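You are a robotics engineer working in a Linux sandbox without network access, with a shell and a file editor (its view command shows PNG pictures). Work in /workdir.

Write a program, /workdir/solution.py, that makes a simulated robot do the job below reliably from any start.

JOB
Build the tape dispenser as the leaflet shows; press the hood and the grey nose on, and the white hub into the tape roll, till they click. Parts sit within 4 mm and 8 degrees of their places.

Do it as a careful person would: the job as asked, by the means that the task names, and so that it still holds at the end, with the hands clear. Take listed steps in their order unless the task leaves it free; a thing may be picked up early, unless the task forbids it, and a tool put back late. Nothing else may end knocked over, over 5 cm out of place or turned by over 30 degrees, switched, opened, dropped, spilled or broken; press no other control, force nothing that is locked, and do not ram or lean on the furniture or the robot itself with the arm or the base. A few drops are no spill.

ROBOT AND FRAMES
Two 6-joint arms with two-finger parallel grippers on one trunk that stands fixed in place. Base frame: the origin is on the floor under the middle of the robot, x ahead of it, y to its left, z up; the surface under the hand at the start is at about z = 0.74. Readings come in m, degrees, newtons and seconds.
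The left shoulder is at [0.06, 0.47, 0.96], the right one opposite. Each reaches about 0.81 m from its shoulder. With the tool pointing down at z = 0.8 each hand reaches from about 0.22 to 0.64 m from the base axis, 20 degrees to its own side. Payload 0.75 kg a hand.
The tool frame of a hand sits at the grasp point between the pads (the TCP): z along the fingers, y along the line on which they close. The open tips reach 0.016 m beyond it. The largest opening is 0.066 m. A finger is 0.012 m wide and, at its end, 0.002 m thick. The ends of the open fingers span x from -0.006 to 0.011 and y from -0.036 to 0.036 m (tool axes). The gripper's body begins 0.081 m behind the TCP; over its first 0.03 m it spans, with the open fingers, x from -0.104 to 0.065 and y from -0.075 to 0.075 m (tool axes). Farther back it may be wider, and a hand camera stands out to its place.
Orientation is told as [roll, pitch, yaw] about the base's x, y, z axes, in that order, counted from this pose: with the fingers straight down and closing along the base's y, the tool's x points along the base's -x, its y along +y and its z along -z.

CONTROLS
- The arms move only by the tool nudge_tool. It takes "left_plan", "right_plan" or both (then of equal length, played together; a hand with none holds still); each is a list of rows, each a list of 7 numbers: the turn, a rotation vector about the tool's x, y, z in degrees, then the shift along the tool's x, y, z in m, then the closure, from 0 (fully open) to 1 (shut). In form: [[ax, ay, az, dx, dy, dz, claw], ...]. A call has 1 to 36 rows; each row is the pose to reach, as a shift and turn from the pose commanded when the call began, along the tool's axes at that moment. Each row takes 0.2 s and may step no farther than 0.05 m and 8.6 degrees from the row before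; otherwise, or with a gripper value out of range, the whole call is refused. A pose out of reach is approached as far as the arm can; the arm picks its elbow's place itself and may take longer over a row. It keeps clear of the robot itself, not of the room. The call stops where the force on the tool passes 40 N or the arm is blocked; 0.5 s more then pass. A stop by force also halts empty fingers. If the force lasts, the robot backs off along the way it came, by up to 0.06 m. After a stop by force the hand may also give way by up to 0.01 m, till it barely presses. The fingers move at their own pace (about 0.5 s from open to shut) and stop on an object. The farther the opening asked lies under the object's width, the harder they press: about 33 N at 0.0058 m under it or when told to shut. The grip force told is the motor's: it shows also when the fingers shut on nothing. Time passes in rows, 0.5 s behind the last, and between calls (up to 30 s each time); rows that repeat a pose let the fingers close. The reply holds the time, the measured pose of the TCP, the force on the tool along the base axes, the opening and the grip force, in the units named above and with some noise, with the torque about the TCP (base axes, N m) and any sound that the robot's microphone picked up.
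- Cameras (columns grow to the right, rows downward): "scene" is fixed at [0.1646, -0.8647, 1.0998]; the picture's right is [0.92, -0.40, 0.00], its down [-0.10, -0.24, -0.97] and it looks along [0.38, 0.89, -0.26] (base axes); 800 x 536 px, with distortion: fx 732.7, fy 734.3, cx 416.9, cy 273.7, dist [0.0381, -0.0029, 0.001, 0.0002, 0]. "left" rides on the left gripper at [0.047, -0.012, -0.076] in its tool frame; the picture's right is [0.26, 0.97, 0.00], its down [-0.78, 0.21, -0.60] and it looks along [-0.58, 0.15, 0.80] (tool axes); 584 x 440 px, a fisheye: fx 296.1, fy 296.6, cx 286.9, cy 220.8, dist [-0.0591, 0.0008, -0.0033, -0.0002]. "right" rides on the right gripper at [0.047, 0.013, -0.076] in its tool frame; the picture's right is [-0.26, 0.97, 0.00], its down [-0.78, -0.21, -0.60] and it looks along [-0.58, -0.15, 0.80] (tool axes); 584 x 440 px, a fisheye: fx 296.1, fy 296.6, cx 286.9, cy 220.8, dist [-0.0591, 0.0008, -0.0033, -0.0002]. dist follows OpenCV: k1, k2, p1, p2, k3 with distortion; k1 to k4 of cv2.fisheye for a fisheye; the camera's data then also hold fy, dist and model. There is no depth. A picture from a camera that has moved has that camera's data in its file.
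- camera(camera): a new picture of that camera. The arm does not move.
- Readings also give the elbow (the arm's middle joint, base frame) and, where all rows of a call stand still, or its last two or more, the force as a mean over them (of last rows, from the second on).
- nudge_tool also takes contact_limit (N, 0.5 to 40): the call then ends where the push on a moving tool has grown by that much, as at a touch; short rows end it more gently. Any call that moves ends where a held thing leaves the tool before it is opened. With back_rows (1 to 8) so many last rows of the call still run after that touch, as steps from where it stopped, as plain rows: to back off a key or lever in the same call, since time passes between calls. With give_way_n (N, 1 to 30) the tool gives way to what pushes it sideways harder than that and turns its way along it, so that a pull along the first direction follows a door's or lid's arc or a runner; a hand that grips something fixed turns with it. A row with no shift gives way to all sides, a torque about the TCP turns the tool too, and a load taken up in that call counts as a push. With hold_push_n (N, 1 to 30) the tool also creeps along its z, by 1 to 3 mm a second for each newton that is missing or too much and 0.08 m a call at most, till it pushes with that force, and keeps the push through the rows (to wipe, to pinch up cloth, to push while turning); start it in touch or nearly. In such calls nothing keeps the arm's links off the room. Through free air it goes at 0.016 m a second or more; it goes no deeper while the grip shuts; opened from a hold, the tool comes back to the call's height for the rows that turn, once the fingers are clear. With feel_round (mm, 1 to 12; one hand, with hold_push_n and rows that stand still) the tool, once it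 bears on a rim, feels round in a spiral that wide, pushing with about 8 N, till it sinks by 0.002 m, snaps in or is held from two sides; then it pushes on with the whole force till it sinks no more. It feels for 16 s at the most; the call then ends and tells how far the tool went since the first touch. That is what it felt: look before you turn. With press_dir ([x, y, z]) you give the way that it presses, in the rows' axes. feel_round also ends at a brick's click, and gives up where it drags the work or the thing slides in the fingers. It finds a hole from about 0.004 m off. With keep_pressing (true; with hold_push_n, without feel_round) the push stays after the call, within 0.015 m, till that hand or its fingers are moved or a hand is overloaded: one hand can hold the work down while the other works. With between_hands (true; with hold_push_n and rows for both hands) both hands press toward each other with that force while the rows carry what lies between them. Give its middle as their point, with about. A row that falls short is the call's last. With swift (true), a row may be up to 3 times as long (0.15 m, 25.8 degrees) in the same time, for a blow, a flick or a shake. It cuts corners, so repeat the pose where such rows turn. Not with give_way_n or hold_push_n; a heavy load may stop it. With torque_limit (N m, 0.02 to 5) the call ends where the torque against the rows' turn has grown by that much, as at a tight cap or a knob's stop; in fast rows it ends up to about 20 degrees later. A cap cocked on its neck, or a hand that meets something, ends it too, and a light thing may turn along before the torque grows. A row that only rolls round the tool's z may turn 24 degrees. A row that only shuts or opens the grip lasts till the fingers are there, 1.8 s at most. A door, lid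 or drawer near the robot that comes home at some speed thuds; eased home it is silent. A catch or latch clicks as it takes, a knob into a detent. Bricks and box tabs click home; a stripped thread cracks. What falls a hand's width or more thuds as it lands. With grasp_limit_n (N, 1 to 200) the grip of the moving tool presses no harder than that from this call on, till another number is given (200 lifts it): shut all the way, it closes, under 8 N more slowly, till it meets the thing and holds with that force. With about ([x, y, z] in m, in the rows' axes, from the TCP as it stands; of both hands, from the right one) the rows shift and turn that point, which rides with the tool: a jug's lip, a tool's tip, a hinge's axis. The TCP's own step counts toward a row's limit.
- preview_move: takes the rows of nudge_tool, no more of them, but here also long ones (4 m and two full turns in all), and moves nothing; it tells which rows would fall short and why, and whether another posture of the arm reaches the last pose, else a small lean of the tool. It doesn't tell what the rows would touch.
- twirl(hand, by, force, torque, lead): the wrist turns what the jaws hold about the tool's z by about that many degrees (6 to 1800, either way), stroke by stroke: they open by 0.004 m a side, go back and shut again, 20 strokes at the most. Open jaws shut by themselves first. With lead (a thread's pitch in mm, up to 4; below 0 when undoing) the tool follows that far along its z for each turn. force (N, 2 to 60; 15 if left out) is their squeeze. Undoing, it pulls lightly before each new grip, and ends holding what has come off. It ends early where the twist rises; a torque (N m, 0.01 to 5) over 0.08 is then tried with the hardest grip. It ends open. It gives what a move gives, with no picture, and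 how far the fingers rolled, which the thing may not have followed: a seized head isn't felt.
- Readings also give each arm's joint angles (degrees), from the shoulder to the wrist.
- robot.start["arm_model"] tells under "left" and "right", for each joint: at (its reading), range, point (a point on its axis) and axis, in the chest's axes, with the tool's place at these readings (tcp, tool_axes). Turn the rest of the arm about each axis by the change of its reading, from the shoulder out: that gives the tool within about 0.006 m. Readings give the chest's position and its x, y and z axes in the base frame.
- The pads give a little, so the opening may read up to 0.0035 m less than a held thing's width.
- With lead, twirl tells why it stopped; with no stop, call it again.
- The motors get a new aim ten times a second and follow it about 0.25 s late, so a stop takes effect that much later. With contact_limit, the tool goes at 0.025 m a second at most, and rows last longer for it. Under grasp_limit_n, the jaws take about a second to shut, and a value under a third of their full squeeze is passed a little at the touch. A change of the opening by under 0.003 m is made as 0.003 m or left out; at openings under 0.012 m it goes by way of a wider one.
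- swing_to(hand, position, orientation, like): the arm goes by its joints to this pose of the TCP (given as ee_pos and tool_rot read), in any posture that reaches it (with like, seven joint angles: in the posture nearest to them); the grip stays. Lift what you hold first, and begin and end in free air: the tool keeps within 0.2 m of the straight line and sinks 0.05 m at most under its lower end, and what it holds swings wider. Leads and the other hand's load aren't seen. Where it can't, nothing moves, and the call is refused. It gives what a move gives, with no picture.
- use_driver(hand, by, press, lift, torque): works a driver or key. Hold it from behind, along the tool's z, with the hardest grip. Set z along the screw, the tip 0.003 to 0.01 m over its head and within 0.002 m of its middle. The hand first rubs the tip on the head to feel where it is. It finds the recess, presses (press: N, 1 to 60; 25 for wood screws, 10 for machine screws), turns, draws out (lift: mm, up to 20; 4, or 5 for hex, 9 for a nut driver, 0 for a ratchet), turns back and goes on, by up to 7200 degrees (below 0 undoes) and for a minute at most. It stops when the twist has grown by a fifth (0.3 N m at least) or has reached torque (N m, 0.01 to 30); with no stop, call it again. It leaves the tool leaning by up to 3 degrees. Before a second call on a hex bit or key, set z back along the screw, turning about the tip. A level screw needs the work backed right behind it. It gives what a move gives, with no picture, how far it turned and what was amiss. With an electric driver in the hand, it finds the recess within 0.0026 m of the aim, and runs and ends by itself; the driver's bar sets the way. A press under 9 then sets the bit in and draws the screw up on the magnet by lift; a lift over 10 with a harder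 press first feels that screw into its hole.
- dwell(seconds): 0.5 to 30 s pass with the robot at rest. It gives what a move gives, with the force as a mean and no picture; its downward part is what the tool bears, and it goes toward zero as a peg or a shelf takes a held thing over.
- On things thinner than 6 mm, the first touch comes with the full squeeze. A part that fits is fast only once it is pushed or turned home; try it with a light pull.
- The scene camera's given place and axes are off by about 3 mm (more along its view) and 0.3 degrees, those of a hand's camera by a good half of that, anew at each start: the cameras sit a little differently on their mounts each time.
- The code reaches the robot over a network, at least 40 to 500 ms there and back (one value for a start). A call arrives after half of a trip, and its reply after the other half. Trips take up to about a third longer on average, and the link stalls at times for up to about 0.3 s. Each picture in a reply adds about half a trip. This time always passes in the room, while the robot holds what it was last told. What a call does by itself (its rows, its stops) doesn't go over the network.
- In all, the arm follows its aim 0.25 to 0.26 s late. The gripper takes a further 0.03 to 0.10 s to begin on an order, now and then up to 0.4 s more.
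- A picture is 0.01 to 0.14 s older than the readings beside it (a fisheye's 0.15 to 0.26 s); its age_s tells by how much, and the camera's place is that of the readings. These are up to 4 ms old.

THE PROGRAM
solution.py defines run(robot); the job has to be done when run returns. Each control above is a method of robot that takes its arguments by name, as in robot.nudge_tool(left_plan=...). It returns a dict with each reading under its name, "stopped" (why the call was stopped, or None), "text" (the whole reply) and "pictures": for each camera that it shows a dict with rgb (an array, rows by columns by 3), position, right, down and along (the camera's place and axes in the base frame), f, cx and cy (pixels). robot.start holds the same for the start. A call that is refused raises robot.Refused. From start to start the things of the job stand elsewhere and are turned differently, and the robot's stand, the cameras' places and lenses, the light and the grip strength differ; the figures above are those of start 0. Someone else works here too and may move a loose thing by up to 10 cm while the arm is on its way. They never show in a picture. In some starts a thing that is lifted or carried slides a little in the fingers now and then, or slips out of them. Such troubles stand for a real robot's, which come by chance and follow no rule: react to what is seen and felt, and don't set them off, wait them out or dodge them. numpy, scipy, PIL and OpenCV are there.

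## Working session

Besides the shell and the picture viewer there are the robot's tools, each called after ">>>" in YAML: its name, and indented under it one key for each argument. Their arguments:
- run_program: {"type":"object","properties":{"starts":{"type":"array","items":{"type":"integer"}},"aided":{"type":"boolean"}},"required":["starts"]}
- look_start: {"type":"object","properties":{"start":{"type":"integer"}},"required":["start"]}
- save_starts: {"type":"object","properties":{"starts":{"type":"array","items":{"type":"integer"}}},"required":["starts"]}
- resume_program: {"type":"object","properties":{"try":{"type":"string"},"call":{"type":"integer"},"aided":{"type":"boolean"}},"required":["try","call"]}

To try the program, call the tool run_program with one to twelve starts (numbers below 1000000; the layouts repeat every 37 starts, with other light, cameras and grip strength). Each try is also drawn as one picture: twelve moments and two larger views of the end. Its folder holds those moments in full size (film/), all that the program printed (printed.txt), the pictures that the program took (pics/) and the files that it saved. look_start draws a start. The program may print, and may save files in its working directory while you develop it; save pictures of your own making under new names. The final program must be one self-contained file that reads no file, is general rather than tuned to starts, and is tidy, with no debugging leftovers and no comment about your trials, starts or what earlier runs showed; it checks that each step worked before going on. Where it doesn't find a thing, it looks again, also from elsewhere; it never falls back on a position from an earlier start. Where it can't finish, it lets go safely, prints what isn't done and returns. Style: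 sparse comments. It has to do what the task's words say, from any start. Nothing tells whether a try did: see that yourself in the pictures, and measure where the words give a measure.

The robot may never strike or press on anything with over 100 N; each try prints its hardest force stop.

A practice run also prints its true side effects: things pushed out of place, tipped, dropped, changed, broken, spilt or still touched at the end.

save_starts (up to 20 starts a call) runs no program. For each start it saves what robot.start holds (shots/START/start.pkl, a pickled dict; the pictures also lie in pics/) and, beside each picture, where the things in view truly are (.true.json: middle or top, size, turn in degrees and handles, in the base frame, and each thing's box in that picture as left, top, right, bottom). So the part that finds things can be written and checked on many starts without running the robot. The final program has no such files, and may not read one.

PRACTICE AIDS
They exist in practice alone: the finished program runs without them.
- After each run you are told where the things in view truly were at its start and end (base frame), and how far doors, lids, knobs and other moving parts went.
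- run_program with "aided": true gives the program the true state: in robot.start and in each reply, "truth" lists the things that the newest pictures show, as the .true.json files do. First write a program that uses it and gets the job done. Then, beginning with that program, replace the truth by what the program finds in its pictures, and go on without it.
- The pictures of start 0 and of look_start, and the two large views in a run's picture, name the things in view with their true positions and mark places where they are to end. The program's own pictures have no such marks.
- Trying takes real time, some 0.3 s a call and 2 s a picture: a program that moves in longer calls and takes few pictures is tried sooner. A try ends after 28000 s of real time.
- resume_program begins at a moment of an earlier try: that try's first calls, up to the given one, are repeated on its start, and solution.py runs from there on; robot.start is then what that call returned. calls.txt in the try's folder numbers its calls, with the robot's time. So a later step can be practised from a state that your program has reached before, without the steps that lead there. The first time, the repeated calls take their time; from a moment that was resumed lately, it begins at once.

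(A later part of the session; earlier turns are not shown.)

```bash
cd /workdir && cat src/j_job.py
```

```text
# ---------------------------------------------------------------- handling the parts

PRESSING = 33


class Hands:
    def __init__(self, bench, planner):
        self.bench, self.planner = bench, planner

    def confirm(self, part, view, least=GOOD_FIT):
        """Corrects a part's pose by a new picture, which has to show it about where it was taken to be."""
        fit = self.bench.fit_part(part, part.pose, [view], spread((1.5, 1.5, 0.7), (1, 1, 2)))
        trace('  confirm', round(fit.quality, 2), fit.count, fmt(difference(fit.pose, part.pose, part.middle)), 'loc', round(view.fit.quality, 2))  # DEV
        if not view.located or fit.quality < least:
            part.sure = False
            raise Trouble(f"the {part.name} is not where it was")
        part.pose = fit.pose

    def reach_for(self, arm, part, grasp, out):
        """Brings the open fingers round a part, from a little way out."""
        for attempt in range(3):
            tool = part.pose @ grasp.tool
            arm.approach(shifted(tool, out * 0.016), out)
            arm.glide(tool, 0.025)
            self.bench.look(arm)
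            miss = difference(inv(tool) @ arm.tool, HERE, TIP)
            trace('  at grasp', fmt(miss))  # DEV
            if np.abs(miss[:3]).max() < (1.5 + attempt) * MM:
                return
            arm.glide(shifted(tool, out * 0.03))
        raise Trouble(f"the {arm.side} hand does not get to the {part.name}")

    def close_on(self, arm, part, grasp):
        grip = inv(arm.tool) @ part.pose
        arm.set_gap(0)
        if not grasp.least - SQUEEZE < arm.gap < grasp.width + 3 * MM:
            part.sure = part.grip is not None
            raise Trouble(f"the fingers missed the {part.name}")
        # The pads centre the part and mostly square it up.
        settling = difference(inv(grasp.tool), grip, TIP) * (0, 1, 0, 0.7, 0, 0.7)
        grip, grasp = motion(settling, TIP) @ grip, copy.copy(grasp)
        if grasp.turn is not None:
            square = arm.gap < grasp.least + 0.5 * MM
            grip = motion(np.r_[0, 0, 0, grip[:3, :3] @ grasp.turn * (1 if square else 0.4)], TIP) @ grip
            grasp.width, grasp.turn = (grasp.least, None) if square else (arm.gap + MM, grasp.turn)
            trace('  askew', square, arm.gap)  # DEV
        part.grip, part.grasp, arm.held = grip, grasp, part

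    def pick(self, arm, part, grasp):
        self.planner.make_room(arm)
        tool = part.pose @ grasp.tool
        out = way_out(tool)
        part.failed.append((arm, grasp))
        self.planner.travel(arm, shifted(tool, out * 0.045), gap=self.planner.opening(part, grasp, tool, (14, 11, 9)))
        self.confirm(part, self.bench.look(arm), part.kind.plainness)
        self.reach_for(arm, part, grasp, out)
        self.close_on(arm, part, grasp)
        self.watch(arm, (1.5, 0.6, 1.5), 1 if grasp.turn is None else 5)
        arm.glide(shifted(arm.tool, Z * 0.035), 0.05)
        self.watch(arm)
        part.failed.pop()

    def watch(self, arm, shift=0.4, turn=0.3):
        """Looks where the hand is and how its part sits in it."""
        part = arm.held
        if arm.has_lost:
            raise Trouble(f"the {part.name} is slipping")
        self.bench.fit_grip(arm, self.bench.look(arm), shift, turn)
        part.pose = arm.tool @ part.grip

    def let_go(self, arm):
        part = arm.held
        part.pose, part.grip, arm.held = arm.tool @ part.grip, None, None
        arm.set_gap(self.planner.opening(part, part.grasp, arm.tool, (8, 6, 4.5)))
        arm.glide(shifted(arm.tool, way_out(arm.tool) * 0.04), free=False)

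    def set_down(self, arm, place):
        part = arm.held
        self.planner.travel(arm, shifted(place, Z * 0.02) @ inv(part.grip), CARRYING)
        self.watch(arm)
        arm.approach(shifted(place, Z * 0.004) @ inv(part.grip), Z)
        arm.glide(shifted(place, Z * -MM) @ inv(part.grip), 0.02, free=False)
        self.let_go(arm)
        part.pose = level(part.pose @ inv(place)) @ place
        self.confirm(part, self.bench.look(arm), part.kind.plainness)

    def hand_over(self, giver, place, taker, grasp):
        part = giver.held
        self.planner.travel(giver, place @ inv(part.grip), CARRYING)
        self.watch(giver)
        tool = part.pose @ grasp.tool
        out = -tool[:3, 2]
        self.planner.travel(taker, shifted(tool, out * 0.05), gap=grasp.opening(24))
        for distance in (0.018, 0, None):
            view = self.bench.look(taker)
            others = self.bench.things() + view.others[:-1]
            fit = Fit([view], [(part.shape, part.pose)], others, spread(3, 2), part.middle, 2.5, 4)
            trace('  passing', round(fit.quality, 2), fit.count, fmt(difference(fit.move, HERE, part.middle)), 'loc', round(view.fit.quality, 2))  # DEV
            if fit.quality < 0.35:
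                raise Trouble(f"the {taker.side} hand does not see the {part.name}")
            part.pose = taker.tool @ taker.mount @ inv(view.pose) @ part.kind.spun_like(fit.move @ part.pose, part.pose)
            if distance is not None:
                taker.approach(shifted(part.pose @ grasp.tool, out * distance), out)
        given = part.grasp
        self.close_on(taker, part, grasp)
        giver.held = None
        giver.set_gap(given.opening(12))
        giver.glide(shifted(giver.tool, giver.tool[:3, 2] * -0.05))
        self.watch(taker, (1.5, 0.6, 1.5), 1.5)
        self.planner.park(giver)

    def hover(self, arm, seat, over):
        """Lines the part up just above its seat."""
        part = arm.held
        for attempt in range(6):
            arm.approach(over(seat.depth + 2.5 * MM), Z)
            self.watch(arm)
            aim, points = over(seat.depth) @ part.grip, part.shape.points
            low = apply(aim, points)[:, 2]
            foot = points[low < low.min() + 4 * MM]
            miss = (apply(part.pose, foot) - apply(part.kind.spun_like(aim, part.pose), foot))[:, :2]
            trace('  hover', fmt(seat.miss(part, part.pose)), 'foot', (np.abs(miss).max(0) * 1e3), 'servo', fmt(arm.last_miss)[:3])  # DEV
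            if np.abs(miss).max() < seat.play * (1 + attempt / 4):
                return

    def sink(self, arm, seat, over):
        """Lowers the part into its seat, and presses it if it is to click. Tells whether it went in."""
        part, arm.heard = arm.held, ""

        def height():
            trace('  sunk', fmt(seat.miss(part, arm.tool @ part.grip)), arm.force, arm.heard)  # DEV
            return seat.miss(part, arm.tool @ part.grip)[2]

        def is_in():
            return height() < seat.drop + 3.5 * MM and np.hypot(*seat.miss(part, arm.tool @ part.grip)[:2]) < 5 * MM

        # On the rim, the play in the joints makes the part seem some mm lower than it is.
        lowest = seat.drop - 0.5 * MM
        for depth in (6.5 * MM, 9 * MM):
            arm.glide(over(max(seat.depth - depth, lowest)), 0.02, free=False)
            if height() < seat.depth - 4.7 * MM:
                arm.glide(over(lowest), 0.02, free=False)
                break
            if height() > seat.depth + 1.5 * MM:
                return False
        else:
            arm.feel_round(8, 3)
        if seat.clicks and is_in():
            arm.press(PRESSING)
        return arm.clicked or is_in()

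    def insert(self, arm, seat, goal):
        part, local = arm.held, inv(seat.host.pose) @ shifted(goal, -Z * seat.drop)

        def over(height):
            return shifted(seat.host.pose @ local, Z * height) @ inv(part.grip)

        self.planner.travel(arm, over(seat.depth + 0.02), CARRYING)
        self.watch(arm)
        for _ in range(seat.tries):
            self.hover(arm, seat, over)
            if self.sink(arm, seat, over):
                break
            arm.glide(over(seat.depth + 0.024), free=False)
            arm.anchor()
            self.watch(arm, (1.5, 0.5, 1.5), (1, 3, 1))
        else:
            part.failed.append((arm, part.grasp))
            raise Misfit(f"the {part.name} does not go in")
        part.clicked = arm.clicked
        self.let_go(arm)
        part.pose = seat.host.pose @ local
        self.confirm(part, self.bench.look(arm))
        trace(' seated', fmt(seat.miss(part, part.pose)), part.clicked)  # DEV

    def push(self, part):
        """Presses a part home with the shut fingers."""
        arm, tool = self.planner.poke(part)
        self.planner.make_room(arm)
        self.planner.travel(arm, shifted(tool, Z * 0.03), gap=0)
        self.bench.look(arm)
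        arm.approach(shifted(tool, Z * 0.004), Z)
        arm.heard = ""
        arm.glide(shifted(tool, Z * -MM), 0.02, free=False)
        arm.press(PRESSING + 4)
        part.clicked, part.pushes = arm.clicked, part.pushes + 1
        arm.glide(shifted(arm.tool, Z * 0.035), free=False)
        self.confirm(part, self.bench.look(arm))

    def recover(self):
        """Gets both hands clear of whatever they are at, and notes what has been lost."""
        for arm in self.bench.arms:
            part = arm.held
            if part:
                arm.set_gap(0)
            if part and arm.has_lost:
                print(f"The {part.name} has fallen.")
                part.pose, part.grip, part.sure, arm.held = arm.tool @ part.grip, None, False, None
                part.pose = self.bench.dropped(part, part.pose)
            with contextlib.suppress(Trouble):
                if not arm.held and not self.planner.is_clear(arm):
                    arm.set_gap(min(FULL_GAP, arm.gap + 8 * MM))
                    arm.glide(shifted(arm.tool, way_out(arm.tool) * 0.035), free=False)
        for arm in self.bench.arms:
            with contextlib.suppress(Trouble):
                if arm.held and arm.is_overtaxed:
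                    self.planner.draw_in(arm)
                elif arm.held and not self.planner.is_clear(arm):
                    arm.glide(shifted(arm.tool, Z * 0.03), free=False)
            with contextlib.suppress(Trouble):
                if arm.held:
                    self.watch(arm, 1, 2)

    def stand_down(self):
        """Lays down what the hands hold, and takes them away."""
        for _ in range(3):
            self.recover()
            for arm in sorted(self.bench.arms, key=lambda a: a.held is not None):
                with contextlib.suppress(Trouble):
                    if arm.held:
                        self.set_down(arm, self.planner.aside(arm))
                with contextlib.suppress(Trouble):
                    self.planner.park(arm)
            if not any(arm.held for arm in self.bench.arms):
                return


# ---------------------------------------------------------------- the job

class Job:
    def __init__(self, robot):
        self.bench = bench = Bench(robot)
        self.planner = Planner(bench)
        self.finder, self.hands = Finder(bench, self.planner), Hands(bench, self.planner)
        base, hood = bench.base, bench.hood
        self.steps = [(bench.weights, [Seat(base, at(0, y, 24), 16, 1) for y in (-38, -70)]),
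                      ([hood], [Seat(base, at(0, -54, 22), 20, 1, clicks=True)]),
                      ([bench.nose], [Seat(hood, at(0, -18, 38.5), 12, 0.7, clicks=True, tries=1)]),
                      ([bench.roller], [Seat(hood, at(0, 16, 34.25), 10, 1.2, drop=2)]),
                      *[(bench.plates, [Seat(base, at(x, 42, 47), 16, 0.6)]) for x in (19, -19)],
                      ([bench.hub], [Seat(bench.roll, HERE, 14, 0.8, clicks=True)]),
                      ([bench.wheel], [Seat(base, at(0, 42, 75, QUARTER_Y), 16, 1)])]

    def settle(self, part, seat):
        """Finishes with a part that lies in its seat."""
        bench = self.bench
        if seat.clicks and not part.clicked and part.pushes < 2:
            return self.hands.push(part)
        home = seat.home(part, part.pose)
        part.pose, part.seat = level(part.pose @ inv(home)) @ home, seat
        if part is bench.hub:
            bench.wheel.pose, bench.wheel.sure = part.pose, True
            bench.parts = [p for p in bench.parts if p not in (bench.hub, bench.roll)] + [bench.wheel]
        else:
            bench.built.append(part)

    def advance(self, part, seats):
        """Takes the next step that brings a part nearer to a seat."""
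        if not seats[0].host.sure:
            return self.finder.find(seats[0].host)
        if not part.sure:
            return self.finder.find(part, [seat.home(part, HERE if part.pose is None else part.pose) for seat in seats])
        for seat in seats:
            if part.grip is None and seat.holds(part, part.pose):
                return self.settle(part, seat)
        goals = [(seat, shifted(goal, Z * seat.drop)) for seat in seats for goal in seat.goals(part)]
        legs = self.planner.route(part, [goal for _, goal in goals])
        arm, grasp, how, place = legs[0]
        if arm.held is not part:
            self.hands.pick(arm, part, grasp)
        elif how == "board":
            self.hands.set_down(arm, place)
        elif how == "air":
            self.hands.hand_over(arm, place, *legs[1][:2])
        else:
            self.hands.insert(arm, next(seat for seat, goal in goals if goal is place), place)

    def install(self, parts, seats):
        """Fills the seats, with the farthest of the parts first, or with another when that one can't be had."""
        def nearness(p):
            return 9 if p.pose is None else -min(np.linalg.norm(p.middle - arm.shoulder) for arm in self.bench.arms)

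        waiting = sorted(parts, key=nearness)
        for attempt in itertools.count():
            waiting, free = [p for p in waiting if not p.seat], [s for s in seats if all(p.seat is not s for p in parts)]
            if not free:
                return
            part = waiting[0]
            if attempt == 30 * len(seats):
                raise Failure(f"the {part.name} could not be fitted")
            try:
                self.advance(part, free)
            except Trouble as trouble:
                print(f"Trying again, as {trouble}.")
                trace('TROUBLE', trouble)  # DEV
                self.hands.recover()
                if isinstance(trouble, NoRoute) or isinstance(trouble, Misfit) and part.kind.stands:
                    self.hands.stand_down()
                    if part.grip is None:
                        part.sure, waiting = False, waiting[::-1]

    def review(self):
        """Looks the dispenser over. Tells whether all that shows is still in its place."""
        bench, views = self.bench, []
        for turn in (0, 90 * DEG):
            views += self.finder.look_round(apply(bench.base.pose, np.array([0, -10, 60]) * MM), 0.22, turn=turn)
            fits = {p: bench.fit_part(p, p.pose, views, spread(2, 2)) for p in bench.built if p.seat and p not in bench.weights}
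            if all(fit.count > 30 for fit in fits.values()):
                break
        for part, fit in fits.items():
            trace(' review', part.name, round(fit.quality, 2), fit.count, fmt(part.seat.miss(part, fit.pose)))  # DEV
            if fit.count > 30 and (fit.quality < 0.36 or not part.seat.holds(part, fit.pose)):
                part.seat, part.sure = None, False
                bench.built.remove(part)
        return not self.left_to_do()

    def left_to_do(self):
        clicking = {part: seats[0].clicks for parts, seats in self.steps for part in parts}
        return [f"{'pressing home' if part.seat else 'fitting'} the {part.name}" for part, clicks in clicking.items()
                if not part.seat or clicks > part.clicked]

    def build(self):
        bench = self.bench
        self.finder.get_bearings()
        self.finder.take_stock([bench.hood, *bench.weights, bench.nose])
        for _ in range(2):
            for parts, seats in self.steps:
                self.install(parts, seats)
            if self.review():
                break


def run(robot):
    job = Job(robot)
    try:
        job.build()
    except Exception as reason:
        traceback.print_exc(file=sys.stdout)  # DEV
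        print(f"Stopping, as {reason}.")
    job.hands.stand_down()
    left = job.left_to_do()
    print("Not done: " + ", ".join(left) + "." if left else "The tape dispenser is built.")
```

```bash
cd /workdir && cat src/h_plan.py
```

```text
# ---------------------------------------------------------------- planning

SAFE = 0.02
CARRYING = 0.12
HARDEST = 16
PARKED = {"left": pose((0.27, 0.47, 1.02), DOWN), "right": pose((0.27, -0.47, 1.02), DOWN)}


def arm_room(arm, q, things, cloud):
    """The room around the forearm and the points that ride with the tool."""
    tool = arm.tool_at(q)
    places = apply(arm.to_work, arm.chain.links(q)[1])
    bones = np.vstack([np.linspace(places[2], places[3], 9), np.linspace(places[3], tool[:3, 3], 7)[:2]])
    return min(nearest(apply(tool, cloud), things, SAFE), nearest(bones, things, SAFE + 0.04) - 0.04)


class Planner:
    def __init__(self, bench):
        self.bench, self.rng = bench, np.random.default_rng(0)

    def obstacles(self, arm, *without):
        return self.bench.things(*without) + self.bench.clutter(arm)

    def cloud(self, arm):
        load = [apply(arm.held.grip, arm.held.shape.edges[::6, :3])] if arm.held else []
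        return np.vstack([BODY_POINTS, finger_points(arm.gap)[::3], *load])

    def path(self, arm, goal):
        """Joint angles to pass on the way to others: straight if that is clear, else over the top."""
        things, cloud, start = self.obstacles(arm), self.cloud(arm), arm.q
        ends = [(arm.tool_at(q)[:3, 3], arm_room(arm, q, things, cloud)) for q in (start, goal)]
        tried = []
        for lift, fold in ((0, 0), (2, 0), (4, 0), (6.5, 0), (9, 0), (12, 0),
                           (16, 0), (14, 0.6), (24, 0.3), (30, 0.7), (45, 0.7)):
            raised = np.array([0, -lift * (1 + fold), lift * fold * 1.2, 0, 0, 0]) * DEG
            points = [start + raised, goal + raised, goal] if lift else [goal]
            worst = 0.0
            for a, b in zip([start, *points], points):
                for q in np.linspace(a, b, 2 + int(np.abs((b - a) * [1, 1, 0.8, 0.4, 0.4, 0.25]).sum() / (2.5 * DEG)))[1:]:
                    here = arm.tool_at(q)[:3, 3]
                    need = min(SAFE, *(room - MM + 0.25 * np.linalg.norm(here - end) for end, room in ends))
                    worst = min(worst, arm_room(arm, q, things, cloud) - need + 1e-6)
                    if worst < -0.015:
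                        break
            if worst == 0:
                return points
            tried.append((worst, -lift, points))
        worst, _, points = max(tried, key=lambda t: t[:2])
        if worst < -0.012:
            raise Trouble(f"there is no clear way for the {arm.side} arm")
        return points

    def travel(self, arm, T, speed=0.18, gap=None):
        goal = arm.solve(T)
        if not arm.chain.slack(goal) > DEG:
            raise Trouble(f"the {arm.side} arm can't reach that far")
        arm.anchor()
        for q in self.path(arm, goal):
            arm.follow([q], speed, gap=gap)

    def draw_in(self, arm):
        """Lifts a load that is too much for the shoulder at full stretch: by the elbow, then with the wrist bent inward."""
        arm.anchor()
        arm.pace, things, cloud, start = 1.0, self.obstacles(arm), self.cloud(arm), arm.q
        elbow = np.clip(arm.chain.crook + 14 * DEG, start[2] - 20 * DEG, start[2] - DEG)
        bent = np.array([start[0], start[1] - 0.7 * DEG, elbow, 0, 195 * DEG - start[1] - elbow, start[5]])
        first, *rest = start + (bent - start) * np.linspace(0.2, 1, 9)[:, None] ** np.array([1, 1, 0.5, 2, 2, 1])
        sweep = [first, *itertools.takewhile(lambda q: arm_room(arm, q, things, cloud) > SAFE / 2, rest)]
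        arm.follow([*sweep, sweep[-1] - np.array([0, 8, 1, 0, 0, 0]) * DEG], CARRYING, free=False)

    def park(self, arm):
        place = arm.to_work @ PARKED[arm.side]
        if np.linalg.norm(arm.tool[:3, 3] - place[:3, 3]) > 0.06:
            self.travel(arm, place, 0.22)

    def make_room(self, arm):
        for other in self.bench.arms:
            if other is not arm:
                self.park(other)

    def is_clear(self, arm):
        return arm_room(arm, arm.q, self.obstacles(arm), self.cloud(arm)) > 0.6 * SAFE

    def opening(self, part, grasp, tool, margins):
        """How far the fingers can be open at a part: by one of so many mm more than its width."""
        def merit(margin):
            return nearest(apply(tool, finger_points(grasp.opening(margin))), self.bench.things(part), 3 * MM) + 0.3 * margin * MM

        return grasp.opening(max(margins, key=merit))

    def route(self, part, goals):
        """Legs of: arm, grasp, how the part is left, and where."""
        for ease, makeshift in ((1, False),) if part.grip is not None else ((0, False), (1, False), (0, True), (1, True)):
            route = Route(self.bench, part, goals, ease, makeshift)
            if route.legs:
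                trace(part.name, 'route %.1f' % route.cost, ease, [(a.side, round(g.width * 1e3), g.turn is not None, h, round(np.degrees(np.arccos(-(T @ g.tool)[2, 2])))) for a, g, h, T in route.legs])  # DEV
                return route.legs
        raise NoRoute(f"the {part.name} is out of reach")

    def aside(self, arm):
        """A free place on the board at which the arm can put its part down: lying firmly if it can, else as it is."""
        part = arm.held
        for rests in (part.kind.rests, [((arm.tool @ part.grip)[:3, :3], 360)]):
            places = np.array(self.bench.set_down_places(part, rests))
            costs = arm.strain(places @ inv(part.grip), 1)
            if costs.min() < HARDEST:
                return places[costs.argmin()]
        raise Trouble(f"there is no place for the {part.name}")

    def poke(self, part):
        """An arm and a pose of its tool, with the shut fingers on the middle of the part's top."""
        top = apply(part.pose, Z * (1 - cast(Z, -Z[None], [(part.shape, HERE)])[0][0]))
        leans = [(0, UPRIGHT)] + [(a, rot(R @ X * a * DEG)) for a in (10, 20, 30, 40, 50) for R in spins(Z, 30)]
        tilts, turns = (np.array(v) for v in zip(*((a, lean @ R @ DOWN) for a, lean in leans for R in spins(Z, 30))))
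        tips = np.array([(-0.8, 0, 16.2), (4.2, 0, 16.3), (9.2, 0, 16.2)]) * MM
        tools = np.array([pose(top - R @ tips[(tips @ R[2]).argmin()], R) for R in turns])
        costs = np.array([arm.strain(tools) + (tilts / 25) ** 2 for arm in self.bench.arms])
        for a, k in zip(*np.unravel_index(np.argsort(costs, axis=None)[:150], costs.shape)):
            arm, tool, things = self.bench.arms[a], shifted(tools[k], Z * 4 * MM), self.bench.things() + self.bench.furniture
            if costs[a, k] < HARDEST and nearest(apply(tool, finger_points(0)), things, SAFE) > 3 * MM:
                if arm_room(arm, arm.solve(tool), things, BODY_POINTS) > 0.7 * SAFE:
                    return arm, tools[k]
        raise Trouble(f"no hand can press on the {part.name}")

    def first_clear(self, arm, tools, costs):
        things, cloud = self.obstacles(arm), self.cloud(arm)
        for k in np.argsort(costs)[:60]:
            if np.isfinite(costs[k]) and arm_room(arm, arm.solve(tools[k]), things, cloud) > 0.9 * SAFE:
                return k
        return None

    def viewpoint(self, arm, target, distance, direction):
        """A clear pose of the tool from which its camera sees the target about along a direction, or None."""
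        leans = [(0, 0)] + [(a, b) for a in (12, 24, 36, 48) for b in range(0, 360, 45)]
        direction, first = unit(direction), unit(np.cross(direction, Y + 0.01 * X))
        sights = [rot(rot(direction * bearing * DEG) @ first * lean * DEG) @ direction for lean, bearing in leans]
        tools = np.vstack([camera_poses(target - along * distance, along) for along in sights]) @ inv(arm.mount)
        costs = np.repeat([(lean / 25) ** 2 for lean, _ in leans], len(tools) // len(leans)) + arm.strain(tools)
        k = self.first_clear(arm, tools, costs + 0.3 * np.nan_to_num(np.abs(arm.solve(tools) - arm.q).sum(1)))
        return None if k is None else tools[k]

    def lookout(self, arm, places, wanted):
        """The clear pose of the tool that shows most of the wanted places on the table, and how much."""
        lens, offset = arm.lens, self.rng.uniform(-35, 35, 3) * (1, 1, 0)
        eyes = (np.array([(x, y, 250) for x in (-190, -120, -50, 20) for y in range(-360, 330, 70)]) + offset) * MM
        cameras = np.vstack([camera_poses(eye, unit(unit((eye - arm.shoulder) * (1, 1, 0)) * 0.3 - Z)) for eye in eyes])
        strain = arm.strain(cameras @ inv(arm.mount))
        cameras, strain = cameras[strain < 2], strain[strain < 2]
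        lens.pose, lens.hiding = HERE, fingers(FULL_GAP, inv(arm.mount))
        grid = np.mgrid[:lens.size[1]:4, :lens.size[0]:4][::-1].transpose(1, 2, 0).astype(float)
        free = np.zeros(grid.shape[:2], np.float32)
        free[lens.covers(grid)] = lens.meets(grid[lens.covers(grid)], [])[2] == ANY
        seen_from = (places - cameras[:, None, :3, 3]) @ cameras[:, :3, :3]
        uv = lens.project(seen_from)
        shown = lens.sample(uv / 4, cv2.erode(free, np.ones((7, 7)))) * lens.covers(uv, 20)
        gains = (shown * lens.sharpness(np.linalg.norm(seen_from, axis=2))) @ wanted
        k = self.first_clear(arm, cameras @ inv(arm.mount), -gains / (1 + 0.1 * strain))
        return (None, 0.0) if k is None else (cameras[k] @ inv(arm.mount), gains[k])


def camera_poses(eye, along):
    """Poses of a hand's camera, all round its line of sight, which passes a little above the finger tips."""
    right = unit(np.cross(along, Y + 0.01 * X))
    camera = pose(eye, np.array([right, np.cross(along, right), along]).T)
    return np.array([camera @ pose(R=R @ rot(X * -8 * DEG)) for R in spins(Z, 20)])


def way_out(tool):
    """The direction in which open fingers come to a part and leave it: between back and up."""
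    up = Z - tool[:3, 1] * tool[2, 1]
    return unit(up - tool[:3, 2])


class Route:
    """The cheapest chain of holds that brings a part to one of its goals: at once, by setting it down, or by a hand-over.
    With an ease of 1 it makes do with less room."""

    def __init__(self, bench, part, goals, ease=0, makeshift=False):
        self.bench, self.part, self.ease, arms = bench, part, ease, bench.arms
        self.checked, self.things = {}, bench.things(part) + bench.furniture
        self.cost, self.legs = np.inf, []
        holder = next((arm for arm in arms if arm.held is part), None)
        further = [part.grasp.moved_to(inv(part.grip))] if holder else self.makeshift_grasps() if makeshift else []
        self.set_grasps(part.kind.grasps + further)
        own = np.array([grasp.cost for _, grasp in self.holds])
        special = np.tile(np.arange(len(self.grasps)) >= len(part.kind.grasps), len(arms))
        if holder:
            first = np.where(special & [arm is holder for arm, _ in self.holds], 0.0, np.inf)
        else:
            first = self.verified(np.array([part.pose]), 2.5 * MM)[0] + own
            first += [4 * sum(arm is a and np.abs(grasp.tool - g.tool).max() < 0.3 for a, g in part.failed)
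                      for arm, grasp in self.holds]
        if np.isfinite(first.min()):
            square = np.array([grasp.turn is None for _, grasp in self.holds])
            last = self.verified(np.array(goals), 0.8 * MM, square) + self.drawbacks(np.array(goals))
            if np.isfinite(last.min()):
                self.search(first, last, goals, np.where(special, np.inf, own))

    def set_grasps(self, grasps):
        self.grasps, self.tools = grasps, np.array([grasp.tool for grasp in grasps]).reshape(-1, 4, 4)
        self.holds = [(arm, grasp) for arm in self.bench.arms for grasp in grasps]

    def makeshift_grasps(self):
        """Grasps that meet a part askew or off its middle, for one that can't be reached squarely."""
        place, kind = self.part.pose, self.part.kind
        usual = [g for g in kind.grasps if abs(place[2, :3] @ g.tool[:3, 1]) < 0.45 and place[2, :3] @ g.tool[:3, 2] < -0.3]
        turned = [g.askew(place[2, :3], a * DEG, kind.shape) for g in usual for a in (-33, -24, -16, -8, 8, 16, 24, 33)]
        aside = [g.moved_to(g.tool @ pose(X * d * MM), 1 + abs(d) / 3) for g in usual for d in (-8, -5.5, -3, 3, 5.5, 8)]
        self.set_grasps(turned + [g for g in aside if kind.inset(apply(g.tool, TIP - 4 * MM * Z)) > 2 * MM])
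        costs = np.min(np.split(self.strains(np.array([place]))[0], len(self.bench.arms)), axis=0)
        return [g for g, cost in zip(self.grasps, costs) if cost < HARDEST and g.width < FULL_GAP - 6 * MM
                and kind.shape.distance(apply(g.tool, finger_points(g.opening(8))), 2 * MM).min() > MM]

    def drawbacks(self, goals):
        """A camera that looks straight down tells best how a small part stands over its seat. A short way is the safest."""
        slant = 1 + (goals[:, None, 2, :3] * (self.tools[:, :3, :3] @ unit([-47, 0, 86]))).sum(-1)
        ways = [np.abs(arm.solve(goals[:, None] @ self.tools) - arm.solve(self.part.pose @ self.tools)).sum(-1)
                for arm in self.bench.arms]
        return np.hstack([1.5 * slant + 5 * slant ** 2 * (self.part.kind.radius < 0.025) + 0.15 * np.nan_to_num(way)
                          for way in ways])

    def strains(self, places, rise=0.035):
        """The cost of each hold with the part at each place."""
        tools = places[:, None] @ self.tools
        raised = tools.copy()
        raised[..., 2, 3] += rise
        openings = np.array([g.opening(8) for g in self.grasps])
        tips = tools[..., 2, 3] + tools[..., 2, :3] @ TIP - np.abs(tools[..., 2, 1]) * openings / 2
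        bottoms = np.array([apply(T, self.part.shape.points)[:, 2].min() for T in places])
        under = np.where(tips < bottoms[:, None] - 8 * MM, np.inf, 0)
        return np.hstack([np.maximum(arm.strain(tools, self.ease), arm.strain(raised, self.ease)) + (under if rise else 0)
                          for arm in self.bench.arms])

    def tightness(self, place, h, least):
        """The cost of having little room for a hold; infinite with less than the least."""
        arm, grasp = self.holds[h]
        tool = place @ grasp.tool
        key = (arm.side, least, round(grasp.width, 4), (np.rint(tool[:3] * (300, 300, 300, 2000)) + 0.0).tobytes())
        if key not in self.checked:
            cloud = np.vstack([finger_points(grasp.opening(9 if least > MM else 3)), finger_points(grasp.width)[::2]])
            rooms, least, body = [np.inf, np.inf], least - self.ease * MM, (6 - 2.5 * self.ease) * MM
            for back in (0, 0.015, 0.04):
                T = shifted(tool, way_out(tool) * back)
                q = arm.solve(T)
                rooms[0] = min(rooms[0], nearest(apply(T, cloud), self.things, 8 * MM))
                possible = rooms[0] > least and np.isfinite(q[1])
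                rooms[1] = min(rooms[1], arm_room(arm, q, self.things, BODY_POINTS) if possible else 0)
                if rooms[1] < body:
                    break
            cost = 2 * (1 - (rooms[0] - least) / (8 * MM - least)) ** 3 + (2 - 2 * rooms[1] / SAFE) ** 2
            self.checked[key] = np.inf if rooms[1] < body else cost
        return self.checked[key]

    def verified(self, places, least, allowed=True):
        costs = np.where(allowed, self.strains(places), np.inf)
        for s, h in np.argwhere(costs < HARDEST):
            costs[s, h] += self.tightness(places[s], h, least)
        return np.where(costs < HARDEST, costs, np.inf)

    def hand_over_places(self):
        middles = np.random.default_rng(1).uniform((0.33, -0.1, 0.87), (0.47, 0.1, 0.96), (700, 3))
        return [pose(p, R) for p, R in zip(apply(self.bench.arms[0].to_work, middles), random_turns(700))]

    def pairings(self):
        """The cost of handing over between each two holds."""
        side, tools = np.array([arm.side for arm, _ in self.holds]), np.tile(self.tools, (len(self.bench.arms), 1, 1))
        tips, alike = tools[:, :3, :3] @ TIP + tools[:, :3, 3], tools[:, :3, 2] @ tools[:, :3, 2].T
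        apart = np.linalg.norm(tips[:, None] - tips, axis=2) > 0.025
        return np.where((side[:, None] != side) & (alike < 0.3) & apart, 1 + alike, np.inf)

    def hands_agree(self, h1, h2):
        g1, g2 = self.holds[h1][1], self.holds[h2][1]
        cloud = apply(inv(g1.tool) @ g2.tool, np.vstack([BODY_POINTS, finger_points(g2.opening())]))
        return nearest(cloud, fingers(g1.opening(8)), 0.01) > 0.008 and nearest(cloud, [(HAND, HERE)], 0.03) > 0.025

    def search(self, first, last, goals, own):
        closing = last.min(0)
        h = (first + closing).argmin()
        if np.isfinite(first[h] + closing[h]):
            self.cost, self.legs = first[h] + closing[h], [(*self.holds[h], "seat", goals[last[:, h].argmin()])]
        if self.cost < 5:
            return
        kind = self.part.kind
        places = {"board": self.bench.set_down_places(self.part, kind.stands),
                  "air": self.hand_over_places() if kind.radius > 0.04 else []}
        costs = {how: self.strains(np.array(P), 0.035 * (how == "board")) for how, P in places.items() if P}
        pair, paid = self.pairings() if "air" in costs else None, set()
        for _ in range(300):
            levels, links = [first], []
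            for _ in range(2):
                level, link = self.transfers(levels[-1], costs, pair, closing)
                levels, links = levels + [level + own], links + [link]
            n, h = np.unravel_index((levels + closing).argmin(), (3, len(first)))
            total, legs = levels[n][h] + closing[h], [(*self.holds[h], "seat", goals[last[:, h].argmin()])]
            if total >= self.cost - 0.8:
                return
            for link in links[:n][::-1]:
                how, s, before = link[h]
                for k in (before, h):
                    if (how, s, k) not in paid:
                        paid.add((how, s, k))
                        extra = self.tightness(places[how][s], k, 2.5 * MM)
                        costs[how][s, k] += extra
                        total += extra
                if how == "air" and not self.hands_agree(before, h):
                    pair[before, h] = total = np.inf
                h, legs = before, [(*self.holds[before], how, places[how][s])] + legs
            if total < self.cost:
                self.cost, self.legs = total, legs

    @staticmethod
    def transfers(level, costs, pair, closing):
        """The cost of getting to each hold by one more change of grip, and how."""
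        best, link = np.full(len(level), np.inf), {}
        for how, C in costs.items():
            if how == "board":
                givers = (level + C).argmin(1)
                options = [(givers, (level + C).min(1)[:, None] + C + 3)]
            else:
                promising = {*np.argsort(level)[:6], *np.argsort(level + (pair + closing).min(1))[:8]}
                options = [(np.full(len(C), h), level[h] + C[:, h, None] + C + pair[h] + 4)
                           for h in promising if np.isfinite(level[h])]
            for givers, table in options:
                stations, values = table.argmin(0), table.min(0)
                for h in np.flatnonzero(values < best):
                    best[h], link[h] = values[h], (how, stations[h], givers[stations[h]])
        return best, link
```

```bash
cd /workdir && cat src/g_bench.py
```

```text
# ---------------------------------------------------------------- the bench: where things are

GOOD_FIT = 0.45
GROUND = [(TABLE_TOP, HERE), (BOARD, HERE), (HOLDERS, HERE)]


def peaks(scores, places, apart, count):
    """Indices of the best scores whose places lie apart."""
    chosen, scores = [], np.array(scores, float)
    while len(chosen) < count and np.isfinite(scores.max()):
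        chosen.append(scores.argmax())
        scores[np.linalg.norm(places - places[chosen[-1]], axis=1) < apart] = -np.inf
    return chosen


def nearest(P, things, within):
    """The least distance from points to the things, up to a limit."""
    best = within
    for shape, T in things:
        local = apply(inv(T), P)
        local = local[np.all((local > shape.low - best) & (local < shape.high + best), axis=1)]
        if len(local):
            best = min(best, shape.distance(local, max(best, MM)).min())
    return best


def hover_height(shape, T):
    """How far the shape is above the board and the table."""
    P = apply(T, np.vstack([shape.points, shape.edges[::2, :3]]))
    return np.minimum(BOARD.solids[0].distance(P), P[:, 2] - TABLE_LEVEL).min()


def resting(kind, R, place):
    T = kind.lying(R, *place[:2], 0)
    for _ in range(3):
        T = shifted(T, -Z * hover_height(kind.shape, T))
    return T


def leans_at(place, radius):
    """The turns by which a thing may lean at a place, as it lies over the board's edge."""
    beyond = np.abs(place[:2] - (-0.04, 0)) - (0.14, 0.32)
    k = beyond.argmax()
    outward = np.eye(3)[k] * np.sign(place[k])
    return [UPRIGHT] + [rot(np.cross(Z, outward) * np.arcsin(min(0.45, 7.5 * MM / radius)))] * int(-6 * MM < beyond[k] < radius)


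def nose_marks(T, views):
    """How plainly the views show the seam round the nose, and its socket in that one face and in no other."""
    u, v = np.mgrid[-0.8:0.8:81j, -0.7:0.7:11j][..., None]
    slopes = np.c_[u.ravel(), v.ravel(), np.ones(u.size)]
    total, weights = 0.0, 0.3
    for view, out in itertools.product(views, (X, -X, Y, -Y, Z, -Z)):
        up = X if out[2] else Z
        P = apply(T, (out + u * up + v * np.cross(up, out)) * NOSE.high)
        uv, sight = view.pixels(P), view.pose[:3, 3] - P[40, 5]
        facing = unit(sight) @ T[:3, :3] @ out
        if facing > 0.3 and view.covers(uv).all() and (view.meets(uv[::40, ::5].reshape(-1, 2), [])[2] == ANY).all():
            shade = tints(view.sample(uv))[..., 0]
            rough = np.var(shade.ravel() - slopes @ np.linalg.lstsq(slopes, shade.ravel(), rcond=None)[0])
            seam = 0 if out[2] else np.abs(shade.mean(1) - gaussian_filter1d(shade.mean(1), 4))[48:61].max() ** 2
            weight = facing * min(1.0, view.focal[0] / np.linalg.norm(sight) / 2000) ** 2
            total += weight * (seam / (seam + 0.02 ** 2) + rough / (rough + 0.1 ** 2) * (1 if out[2] < 0 else -1))
            weights += weight
    return total / weights


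def level(T, height=0.0):
    return pose(np.r_[T[:2, 3], height], about_z(np.arctan2(T[1, 0], T[0, 0])))


class Bench:
    def __init__(self, robot):
        self.robot, self.kinds = robot, kinds()
        k = self.kinds
        self.weights = [Part("weight", k["weight"]) for _ in range(2)]
        self.hood, self.nose = Part("hood", k["hood"]), Part("nose", k["nose"])
        self.roller = Part("roller", k["roller"], at(-120, -65.3, 11))
        self.plates = [Part("side plate", k["plate"], at(x, 220, 43)) for x in (34, -14)]
        self.hub, self.roll = Part("hub", k["hub"], at(-115, 70, 29)), Part("tape roll", k["roll"], at(-115, 210, 30))
        self.base, self.wheel, self.roll.sure = Part("base", k["base"], HERE), Part("hub with the roll", k["wheel"]), False
        self.parts = [self.base, *self.weights, self.hood, self.nose, self.roller, *self.plates, self.hub, self.roll]
        self.built, self.arms, self.furniture, self.scene = [self.base], [], [], None
        self.marks = painted_points(self.things(), -Z, (-210, -350, 0), (130, 350, 0), 30)

    def things(self, *without):
        """All that is known to stand on the table, beginning with what is built."""
        parts = self.built + [p for p in self.parts if p not in self.built]
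        return [(p.shape, p.pose) for p in parts if p.pose is not None and p.grip is None and p not in without] + GROUND

    def clutter(self, but=None):
        """What may be in the way of a view or a hand, besides the things."""
        found = list(self.furniture)
        for arm in self.arms:
            if arm is not but:
                load = [(arm.held.shape, arm.tool @ arm.held.grip)] if arm.held else []
                found += [(HAND, arm.tool), *fingers(arm.gap, arm.tool), *load]
        return found

    def find_board(self, scene):
        """The work frame in the robot's frame, or None."""
        poses = flat_poses((330, 680, 10), (-250, 260, 10), (-20, 21, 4), 749)
        scene.pose = scene.told
        for k in peaks(scene.colour_match(*self.marks, poses), poses[:, :3, 3], 0.03, 3):
            scene.pose = inv(poses[k]) @ scene.told
            scene.set_balance(self.things())
            fit = Fit([scene], self.things(), [], spread((12, 12, 2), (0.3, 0.3, 3)), np.zeros(3), rounds=4)
            if fit.quality > GOOD_FIT:
                scene.pose = inv(fit.move) @ scene.pose
                return level(poses[k] @ fit.move, poses[k][2, 3])
        return None

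    def find_leaflet(self, views):
        marks = painted_points([(LEAFLET, HERE)], X, (0, -210, 0), (0, 20, 100), 50)
        poses = flat_poses((90, 300, 8), (-250, 260, 8), (-30, 31, 5), -9)
        fits = []
        for k in peaks(sum(v.colour_match(*marks, poses) for v in views), poses[:, :3, 3], 0.025, 5):
            fit = Fit(views, [(LEAFLET, poses[k])], self.things(),
                      spread(12 * ON_A_LEVEL[:3], 5 * ON_A_LEVEL[3:]), apply(poses[k], -0.1 * Y), rounds=4)
            fits.append((fit.quality * (fit.count > 80), k, fit.move @ poses[k]))
            if fits[-1][0] > 0.62:
                break
        quality, _, place = max(fits)
        if quality > GOOD_FIT:
            self.furniture = [thing for thing in self.furniture if thing[0] is not LEAFLET_STAND] + [(LEAFLET_STAND, place)]

    def leaflet_gap(self, place):
        """How far a place is from the leaflet; nothing, while that is not found."""
        return sum(nearest(place[None], [thing], 0.1) for thing in self.furniture if thing[0] is LEAFLET_STAND)

    def locate(self, arm, view):
        """Finds from the things in a hand's picture where its camera truly is. Tells whether it could."""
        things, others, tcp = self.things(), self.clutter(arm), arm.tool[:3, 3]
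        view.set_balance(things)
        guess, doubt = view.pose, 3 * arm.tool_doubt() + spread(1, 0.2)
        fit = Fit([view], things, others, doubt, tcp, rounds=4 if doubt[3, 3] > DEG ** 2 else 3, loose=len(self.built))
        if fit.quality < 0.55:
            draws = np.random.default_rng(0).multivariate_normal(np.zeros(6), doubt + spread(4, 1), 1500)
            moves = np.array([motion(step, tcp) for step in draws])
            view.pose = inv(moves[view.colour_match(*self.marks, moves).argmax()]) @ guess
            certain = self.things(*(p for p in self.parts if not p.sure))
            second = Fit([view], certain, others, spread(5, 1.5), tcp, rounds=4, loose=len(self.built))
            fit, view.pose = (second, view.pose) if second.quality > fit.quality + 0.08 else (fit, guess)
        view.located = fit.quality > GOOD_FIT and fit.count > 60
        if view.located:
            view.pose = inv(fit.move) @ view.pose
            view.set_balance(things)
            for part in self.built:
                part.pose = level(fit.slide) @ part.pose
            arm.learn(view.pose @ inv(arm.mount), fit.cov + spread(0.15, 0.04))
            arm.balance = view.balance
        view.others = others
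        view.fit = fit  # DEV
        return view.located

    def look(self, arm):
        view = arm.picture()
        self.locate(arm, view)
        return view

    def look_on(self):
        """A new picture of the scene camera."""
        view = View(self.robot.camera(camera="scene")["pictures"]["scene"])
        view.pose, view.balance, view.others = self.scene.pose, self.scene.balance, self.clutter()
        view.pose = inv(Fit([view], self.things(), view.others, spread(2, 0.3), np.zeros(3)).move) @ view.pose
        return view

    def align_camera(self, arm, views):
        """Corrects the camera's place on the hand by where the open fingers show."""
        if not views:
            return
        poses = [v.pose for v in views]
        for view in views:
            view.pose, view.hiding = arm.told_mount, []
        fit = Fit(views, fingers(FULL_GAP), [], spread(1.8, 0.18), arm.told_mount[:3, 3])
        if fit.quality > 0.3:
            arm.mount = inv(fit.move) @ arm.told_mount
        for view, T in zip(views, poses):
            view.pose, view.hiding = T, fingers(FULL_GAP, inv(arm.mount))

    def fit_part(self, part, place, views, cov, rounds=3):
        fit = Fit(views, [(part.shape, place)], self.things(part) + self.furniture,
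                  cov, apply(place, part.kind.middle), step=2.5, rounds=rounds)
        fit.pose = part.kind.spun_like(fit.move @ place, place)
        return fit

    def fit_grip(self, arm, view, shift, turn):
        """Measures how the held part sits in the fingers: within so many mm and degrees as before, or slid."""
        part, tool = arm.held, view.pose @ inv(arm.mount)
        axes, place, view.hiding = np.kron(np.eye(2), tool[:3, :3]), tool @ part.grip, view.hiding[:2]
        fit, slid = (Fit([view], [(part.shape, place)], self.things() + view.others,
                         axes @ cov @ axes.T, apply(tool, TIP), 2.5, rounds)
                     for cov, rounds in ((spread(shift, turn), 3), (spread((4, 1, 4), (2, part.kind.twist, 2)), 4)))
        fit = slid if slid.quality > fit.quality + 0.06 and slid.quality * slid.count > 1.1 * fit.quality * fit.count else fit
        trace('  grip', round(fit.quality, 2), fit.count, 'SLID' * (fit is slid), fmt(difference(inv(tool) @ fit.move @ place, part.grip, TIP)), 'loc', round(view.fit.quality, 2), 'gap', arm.gap)  # DEV
        if fit.quality > 0.3:
            part.grip = part.kind.spun_like(inv(tool) @ fit.move @ place, part.grip)
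        view.hiding = view.hiding + [(part.shape, inv(arm.mount) @ part.grip)]

    def lay_flat(self, part, fit, views):
        """Fits again on the level floor, if the part lies on it."""
        kind, R, middle = part.kind, fit.pose[:3, :3], apply(fit.pose, part.kind.middle)
        up = R @ (np.sign(R[2]) * (np.abs(R[2]) == np.abs(R[2]).max()))
        flat = resting(kind, rot(unit(np.cross(up, Z)) * angle_between(up, Z)) @ R, middle)
        props = [thing for thing in self.things(part) if thing[0] not in (BOARD, TABLE_TOP)]
        propped = nearest(apply(fit.pose, part.shape.edges[:, :3]), props, 2 * MM) < 2 * MM
        may_lean = propped or len(leans_at(middle, kind.radius)) > 1
        if angle_between(up, Z) > (7 if may_lean else 16) * DEG or abs(apply(flat, kind.middle)[2] - middle[2]) > 4 * MM:
            return fit
        second = self.fit_part(part, flat, views, spread((2, 2, 0.5), 3 * ON_A_LEVEL[3:]), 2)
        return second if second.quality > fit.quality - (0.035 if may_lean else 0.25) else fit

    def clearance(self, part, place):
        """How far the part would be from all other things."""
        return nearest(apply(place, np.vstack([part.shape.points, part.shape.edges[::2, :3]])), self.things(part), 0.03)

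    def dropped(self, part, place):
        """The part's pose, let straight down till it touches."""
        for _ in range(25):
            room = self.clearance(part, place)
            if room < 0.2 * MM:
                break
            place = shifted(place, -Z * room)
        return place

    def top_at(self, P, part):
        """The height of what would bear the part at each of some places."""
        rays = unit(P - 8 * Z)
        return np.maximum(8 + rays[:, 2] * cast(8 * Z, rays, self.things(part))[0], TABLE_LEVEL)

    def laid(self, part, R, place):
        """The part's pose, turned by R and resting at a place, be it on the floor or on another thing."""
        T, top = resting(part.kind, R, place), self.top_at(place[None], part)[0]
        return T if top < MM else self.dropped(part, shifted(T, Z * (top + 0.02)))

    def free_spots(self, part):
        """Places on the board where the part can stand, with the room round each."""
        spots = np.array([(x, y, 0) for x in range(-150, 90, 15) for y in range(-290, 300, 15)]) * MM
        ring = np.c_[circle(2 * part.kind.radius, sides=12), np.full(12, 4 * MM)]
        things = [thing for thing in self.things(part) + self.furniture if thing[0] not in (BOARD, TABLE_TOP)]
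        spots = spots[np.all(np.abs(spots[:, :2] - (-0.04, 0)) < np.array([0.135, 0.315]) - part.kind.radius, axis=1)]
        return spots, np.array([nearest(np.vstack([spot + ring, spot + ring * (0.4, 0.4, 1)]), things, 0.04) for spot in spots])

    def set_down_places(self, part, rests):
        """Poses of the part, lying in those ways at free spots that are handy for either arm or for both."""
        (spots, rooms), chosen = self.free_spots(part), []
        merit = 5 * rooms - 0.05 * np.exp((0.011 - rooms) / (2 * MM)) - 0.2 * np.linalg.norm(spots - part.pose[:3, 3], axis=1)
        reaches = [np.linalg.norm(spots - arm.shoulder, axis=1) for arm in self.arms]
        for reach in (*reaches, np.maximum(*reaches)):
            chosen += peaks(merit - np.abs(reach - 0.5), spots, 0.07, 2)
        return [part.kind.lying(about_z(a * DEG) @ R @ same, *spots[k, :2], 0) for k in set(chosen) for R, period in rests
                for same in part.kind.same for a in range(0, period, 15)]

    def floor_grid(self, step):
        """Places on the table, so many mm apart, and the number of their rows."""
        xs, ys = np.arange(-244, 200, step) * MM, np.arange(-450, 420, step) * MM
        return np.stack(np.meshgrid(xs, ys, [0], indexing="ij"), -1).reshape(-1, 3), len(xs)

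    def sight(self, view, P):
        """How well a view shows each of some places on the table, from 0 to 1."""
        uv = view.pixels(P)
        distance, inside = np.linalg.norm(P - view.pose[:3, 3], axis=1), view.covers(uv, 20)
        inside[inside] = view.meets(uv[inside], self.things() + view.others)[0] > distance[inside] - 0.03
        return inside * view.sharpness(distance)

    def suspects(self, part, views, count):
        """Places at which the views show the part's colour and outline, where nothing is known to be."""
        kind, (floor, rows) = part.kind, self.floor_grid(4)
        spanned = cv2.getStructuringElement(cv2.MORPH_ELLIPSE, (1 + 2 * int(kind.radius / (14 * MM)),) * 2)
        floor[:, 2] = cv2.dilate(self.top_at(floor, part).reshape(rows, -1), spanned).ravel()
        P = floor + Z * 0.55 * min(kind.thickness, 0.026)
        colour, seen, sizes = 0.0, [], []
        for view in views:
            depth, odd, tint = view.strangeness(self.things(part) + view.others)
            uv, distance = view.pixels(P), np.linalg.norm(P - view.pose[:3, 3], axis=1)
            seen.append((view.sample((uv - 1) / 3, depth) > distance - 4 * MM) * view.covers(uv, 8))
            sizes.append(seen[-1] * np.minimum(view.focal[0] / distance / 1500, 1.5))
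            colour += seen[-1] * np.sqrt(view.sample((uv - 1) / 3, (odd * looks_like(tint, kind.paint)).astype(np.float32)))
        colour = cv2.GaussianBlur(((colour / (0.3 + sum(seen))) ** 2).reshape(rows, -1), (0, 0), kind.radius / (14 * MM)).ravel()
        sketches = kind.sketches(kind.lying(about_z(a * DEG) @ R, 0, 0, 0)
                                 for R, period in kind.rests for a in range(0, period, 20))
        outline = np.zeros((len(P), len(sketches)))
        for view, size in zip(views, sizes):
            some = np.flatnonzero(size * (colour > 0.03))
            if len(some):
                outline[some] += size[some, None] * view.sketch_match(sketches, kind.paint, floor[some], 1.7 * MM)
        score = outline.max(1) / (0.3 + sum(sizes)) * np.sqrt(colour + 0.15)
        return [P[k] for k in peaks(np.where(score > max(0.05, 0.4 * score.max()), score, -np.inf), P, 1.4 * kind.radius, count)]

    def tumbled(self, part, place, views):
        """Poses near a place, turned anyhow, at which the part's outline agrees best with the views."""
        kind, poses = part.kind, part.kind.tumbles()
        places, sketches = place + np.mgrid[-3:4, -3:4, -2:5].reshape(3, -1).T * kind.radius / 7, kind.sketches(poses)
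        score = sum(view.sketch_match(sketches, kind.paint, places, kind.radius / 14) for view in views)
        return [shifted(poses[k], places[score[:, k].argmax()]) for k in np.argsort(-score.max(0))[:12]]

    def identify(self, part, place, views, likely=()):
        """The best fit of the part near a place, over the ways in which it can lie. None if the views don't show the place."""
        kind, things = part.kind, self.things(part) + self.furniture
        views = [v for v in views if v.covers(v.pixels(place), 8) and v.meets(v.pixels(place[None]), v.others)[2][0] == ANY]
        views = sorted(views, key=lambda v: np.linalg.norm(v.pose[:3, 3] - place) / v.focal[0])[:4]
        if not views:
            return None

        def unrest(*more):
            return sum(v.unrest(place, 1.25 * kind.radius, [*more, *things]) for v in views)

        def ranked(guesses, cov, rounds):
            fits = [self.fit_part(part, T, views, cov, rounds) for T in guesses]
            for fit in fits:
                afloat = np.clip(50 * (abs(self.clearance(part, fit.pose)) - 1.2 * MM), 0, 0.5)
                fit.score = fit.quality + 1 - unrest((part.shape, fit.pose)) / bare - afloat
                fit.score += 0.8 * nose_marks(fit.pose, views) if part is self.nose else 0
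            return sorted(fits, key=lambda f: -f.score)

        bare = unrest() + 1e-6
        guesses = [self.laid(part, lean @ about_z(a * DEG) @ R, place) for R, period in kind.rests for a in range(0, period, 30)
                   for lean in leans_at(place, kind.radius)]
        fits = ranked(guesses, spread((5, 5, 2), (5, 5, 10)), 1)[:8]
        fits += ranked(self.tumbled(part, place, views), spread(3, 8), 2)[:3]
        guesses = [f.pose for f in fits] + [T for T in likely if np.linalg.norm(apply(T, kind.middle) - place) < 0.04]
        fits = ranked(guesses, spread(3, 6), 3)
        turned = [self.laid(part, fits[0].pose[:3, :3] @ R, apply(fits[0].pose, kind.middle)) for R in LOOKALIKES]
        best, *others = sorted(fits + ranked(turned, spread(2.5, 5), 3), key=lambda f: -f.score)
        fit = self.lay_flat(part, best, views)
        fit.pose = max((fit.pose @ pose(R=R) for R in kind.same), key=lambda T: round(T[2, 2], 3))
        rivals = [f.score for f in others if kind.turn_between(f.pose, best.pose) > 25 * DEG]
        fit.score, fit.lead = best.score, best.score - max([0, *rivals])
        return fit
```

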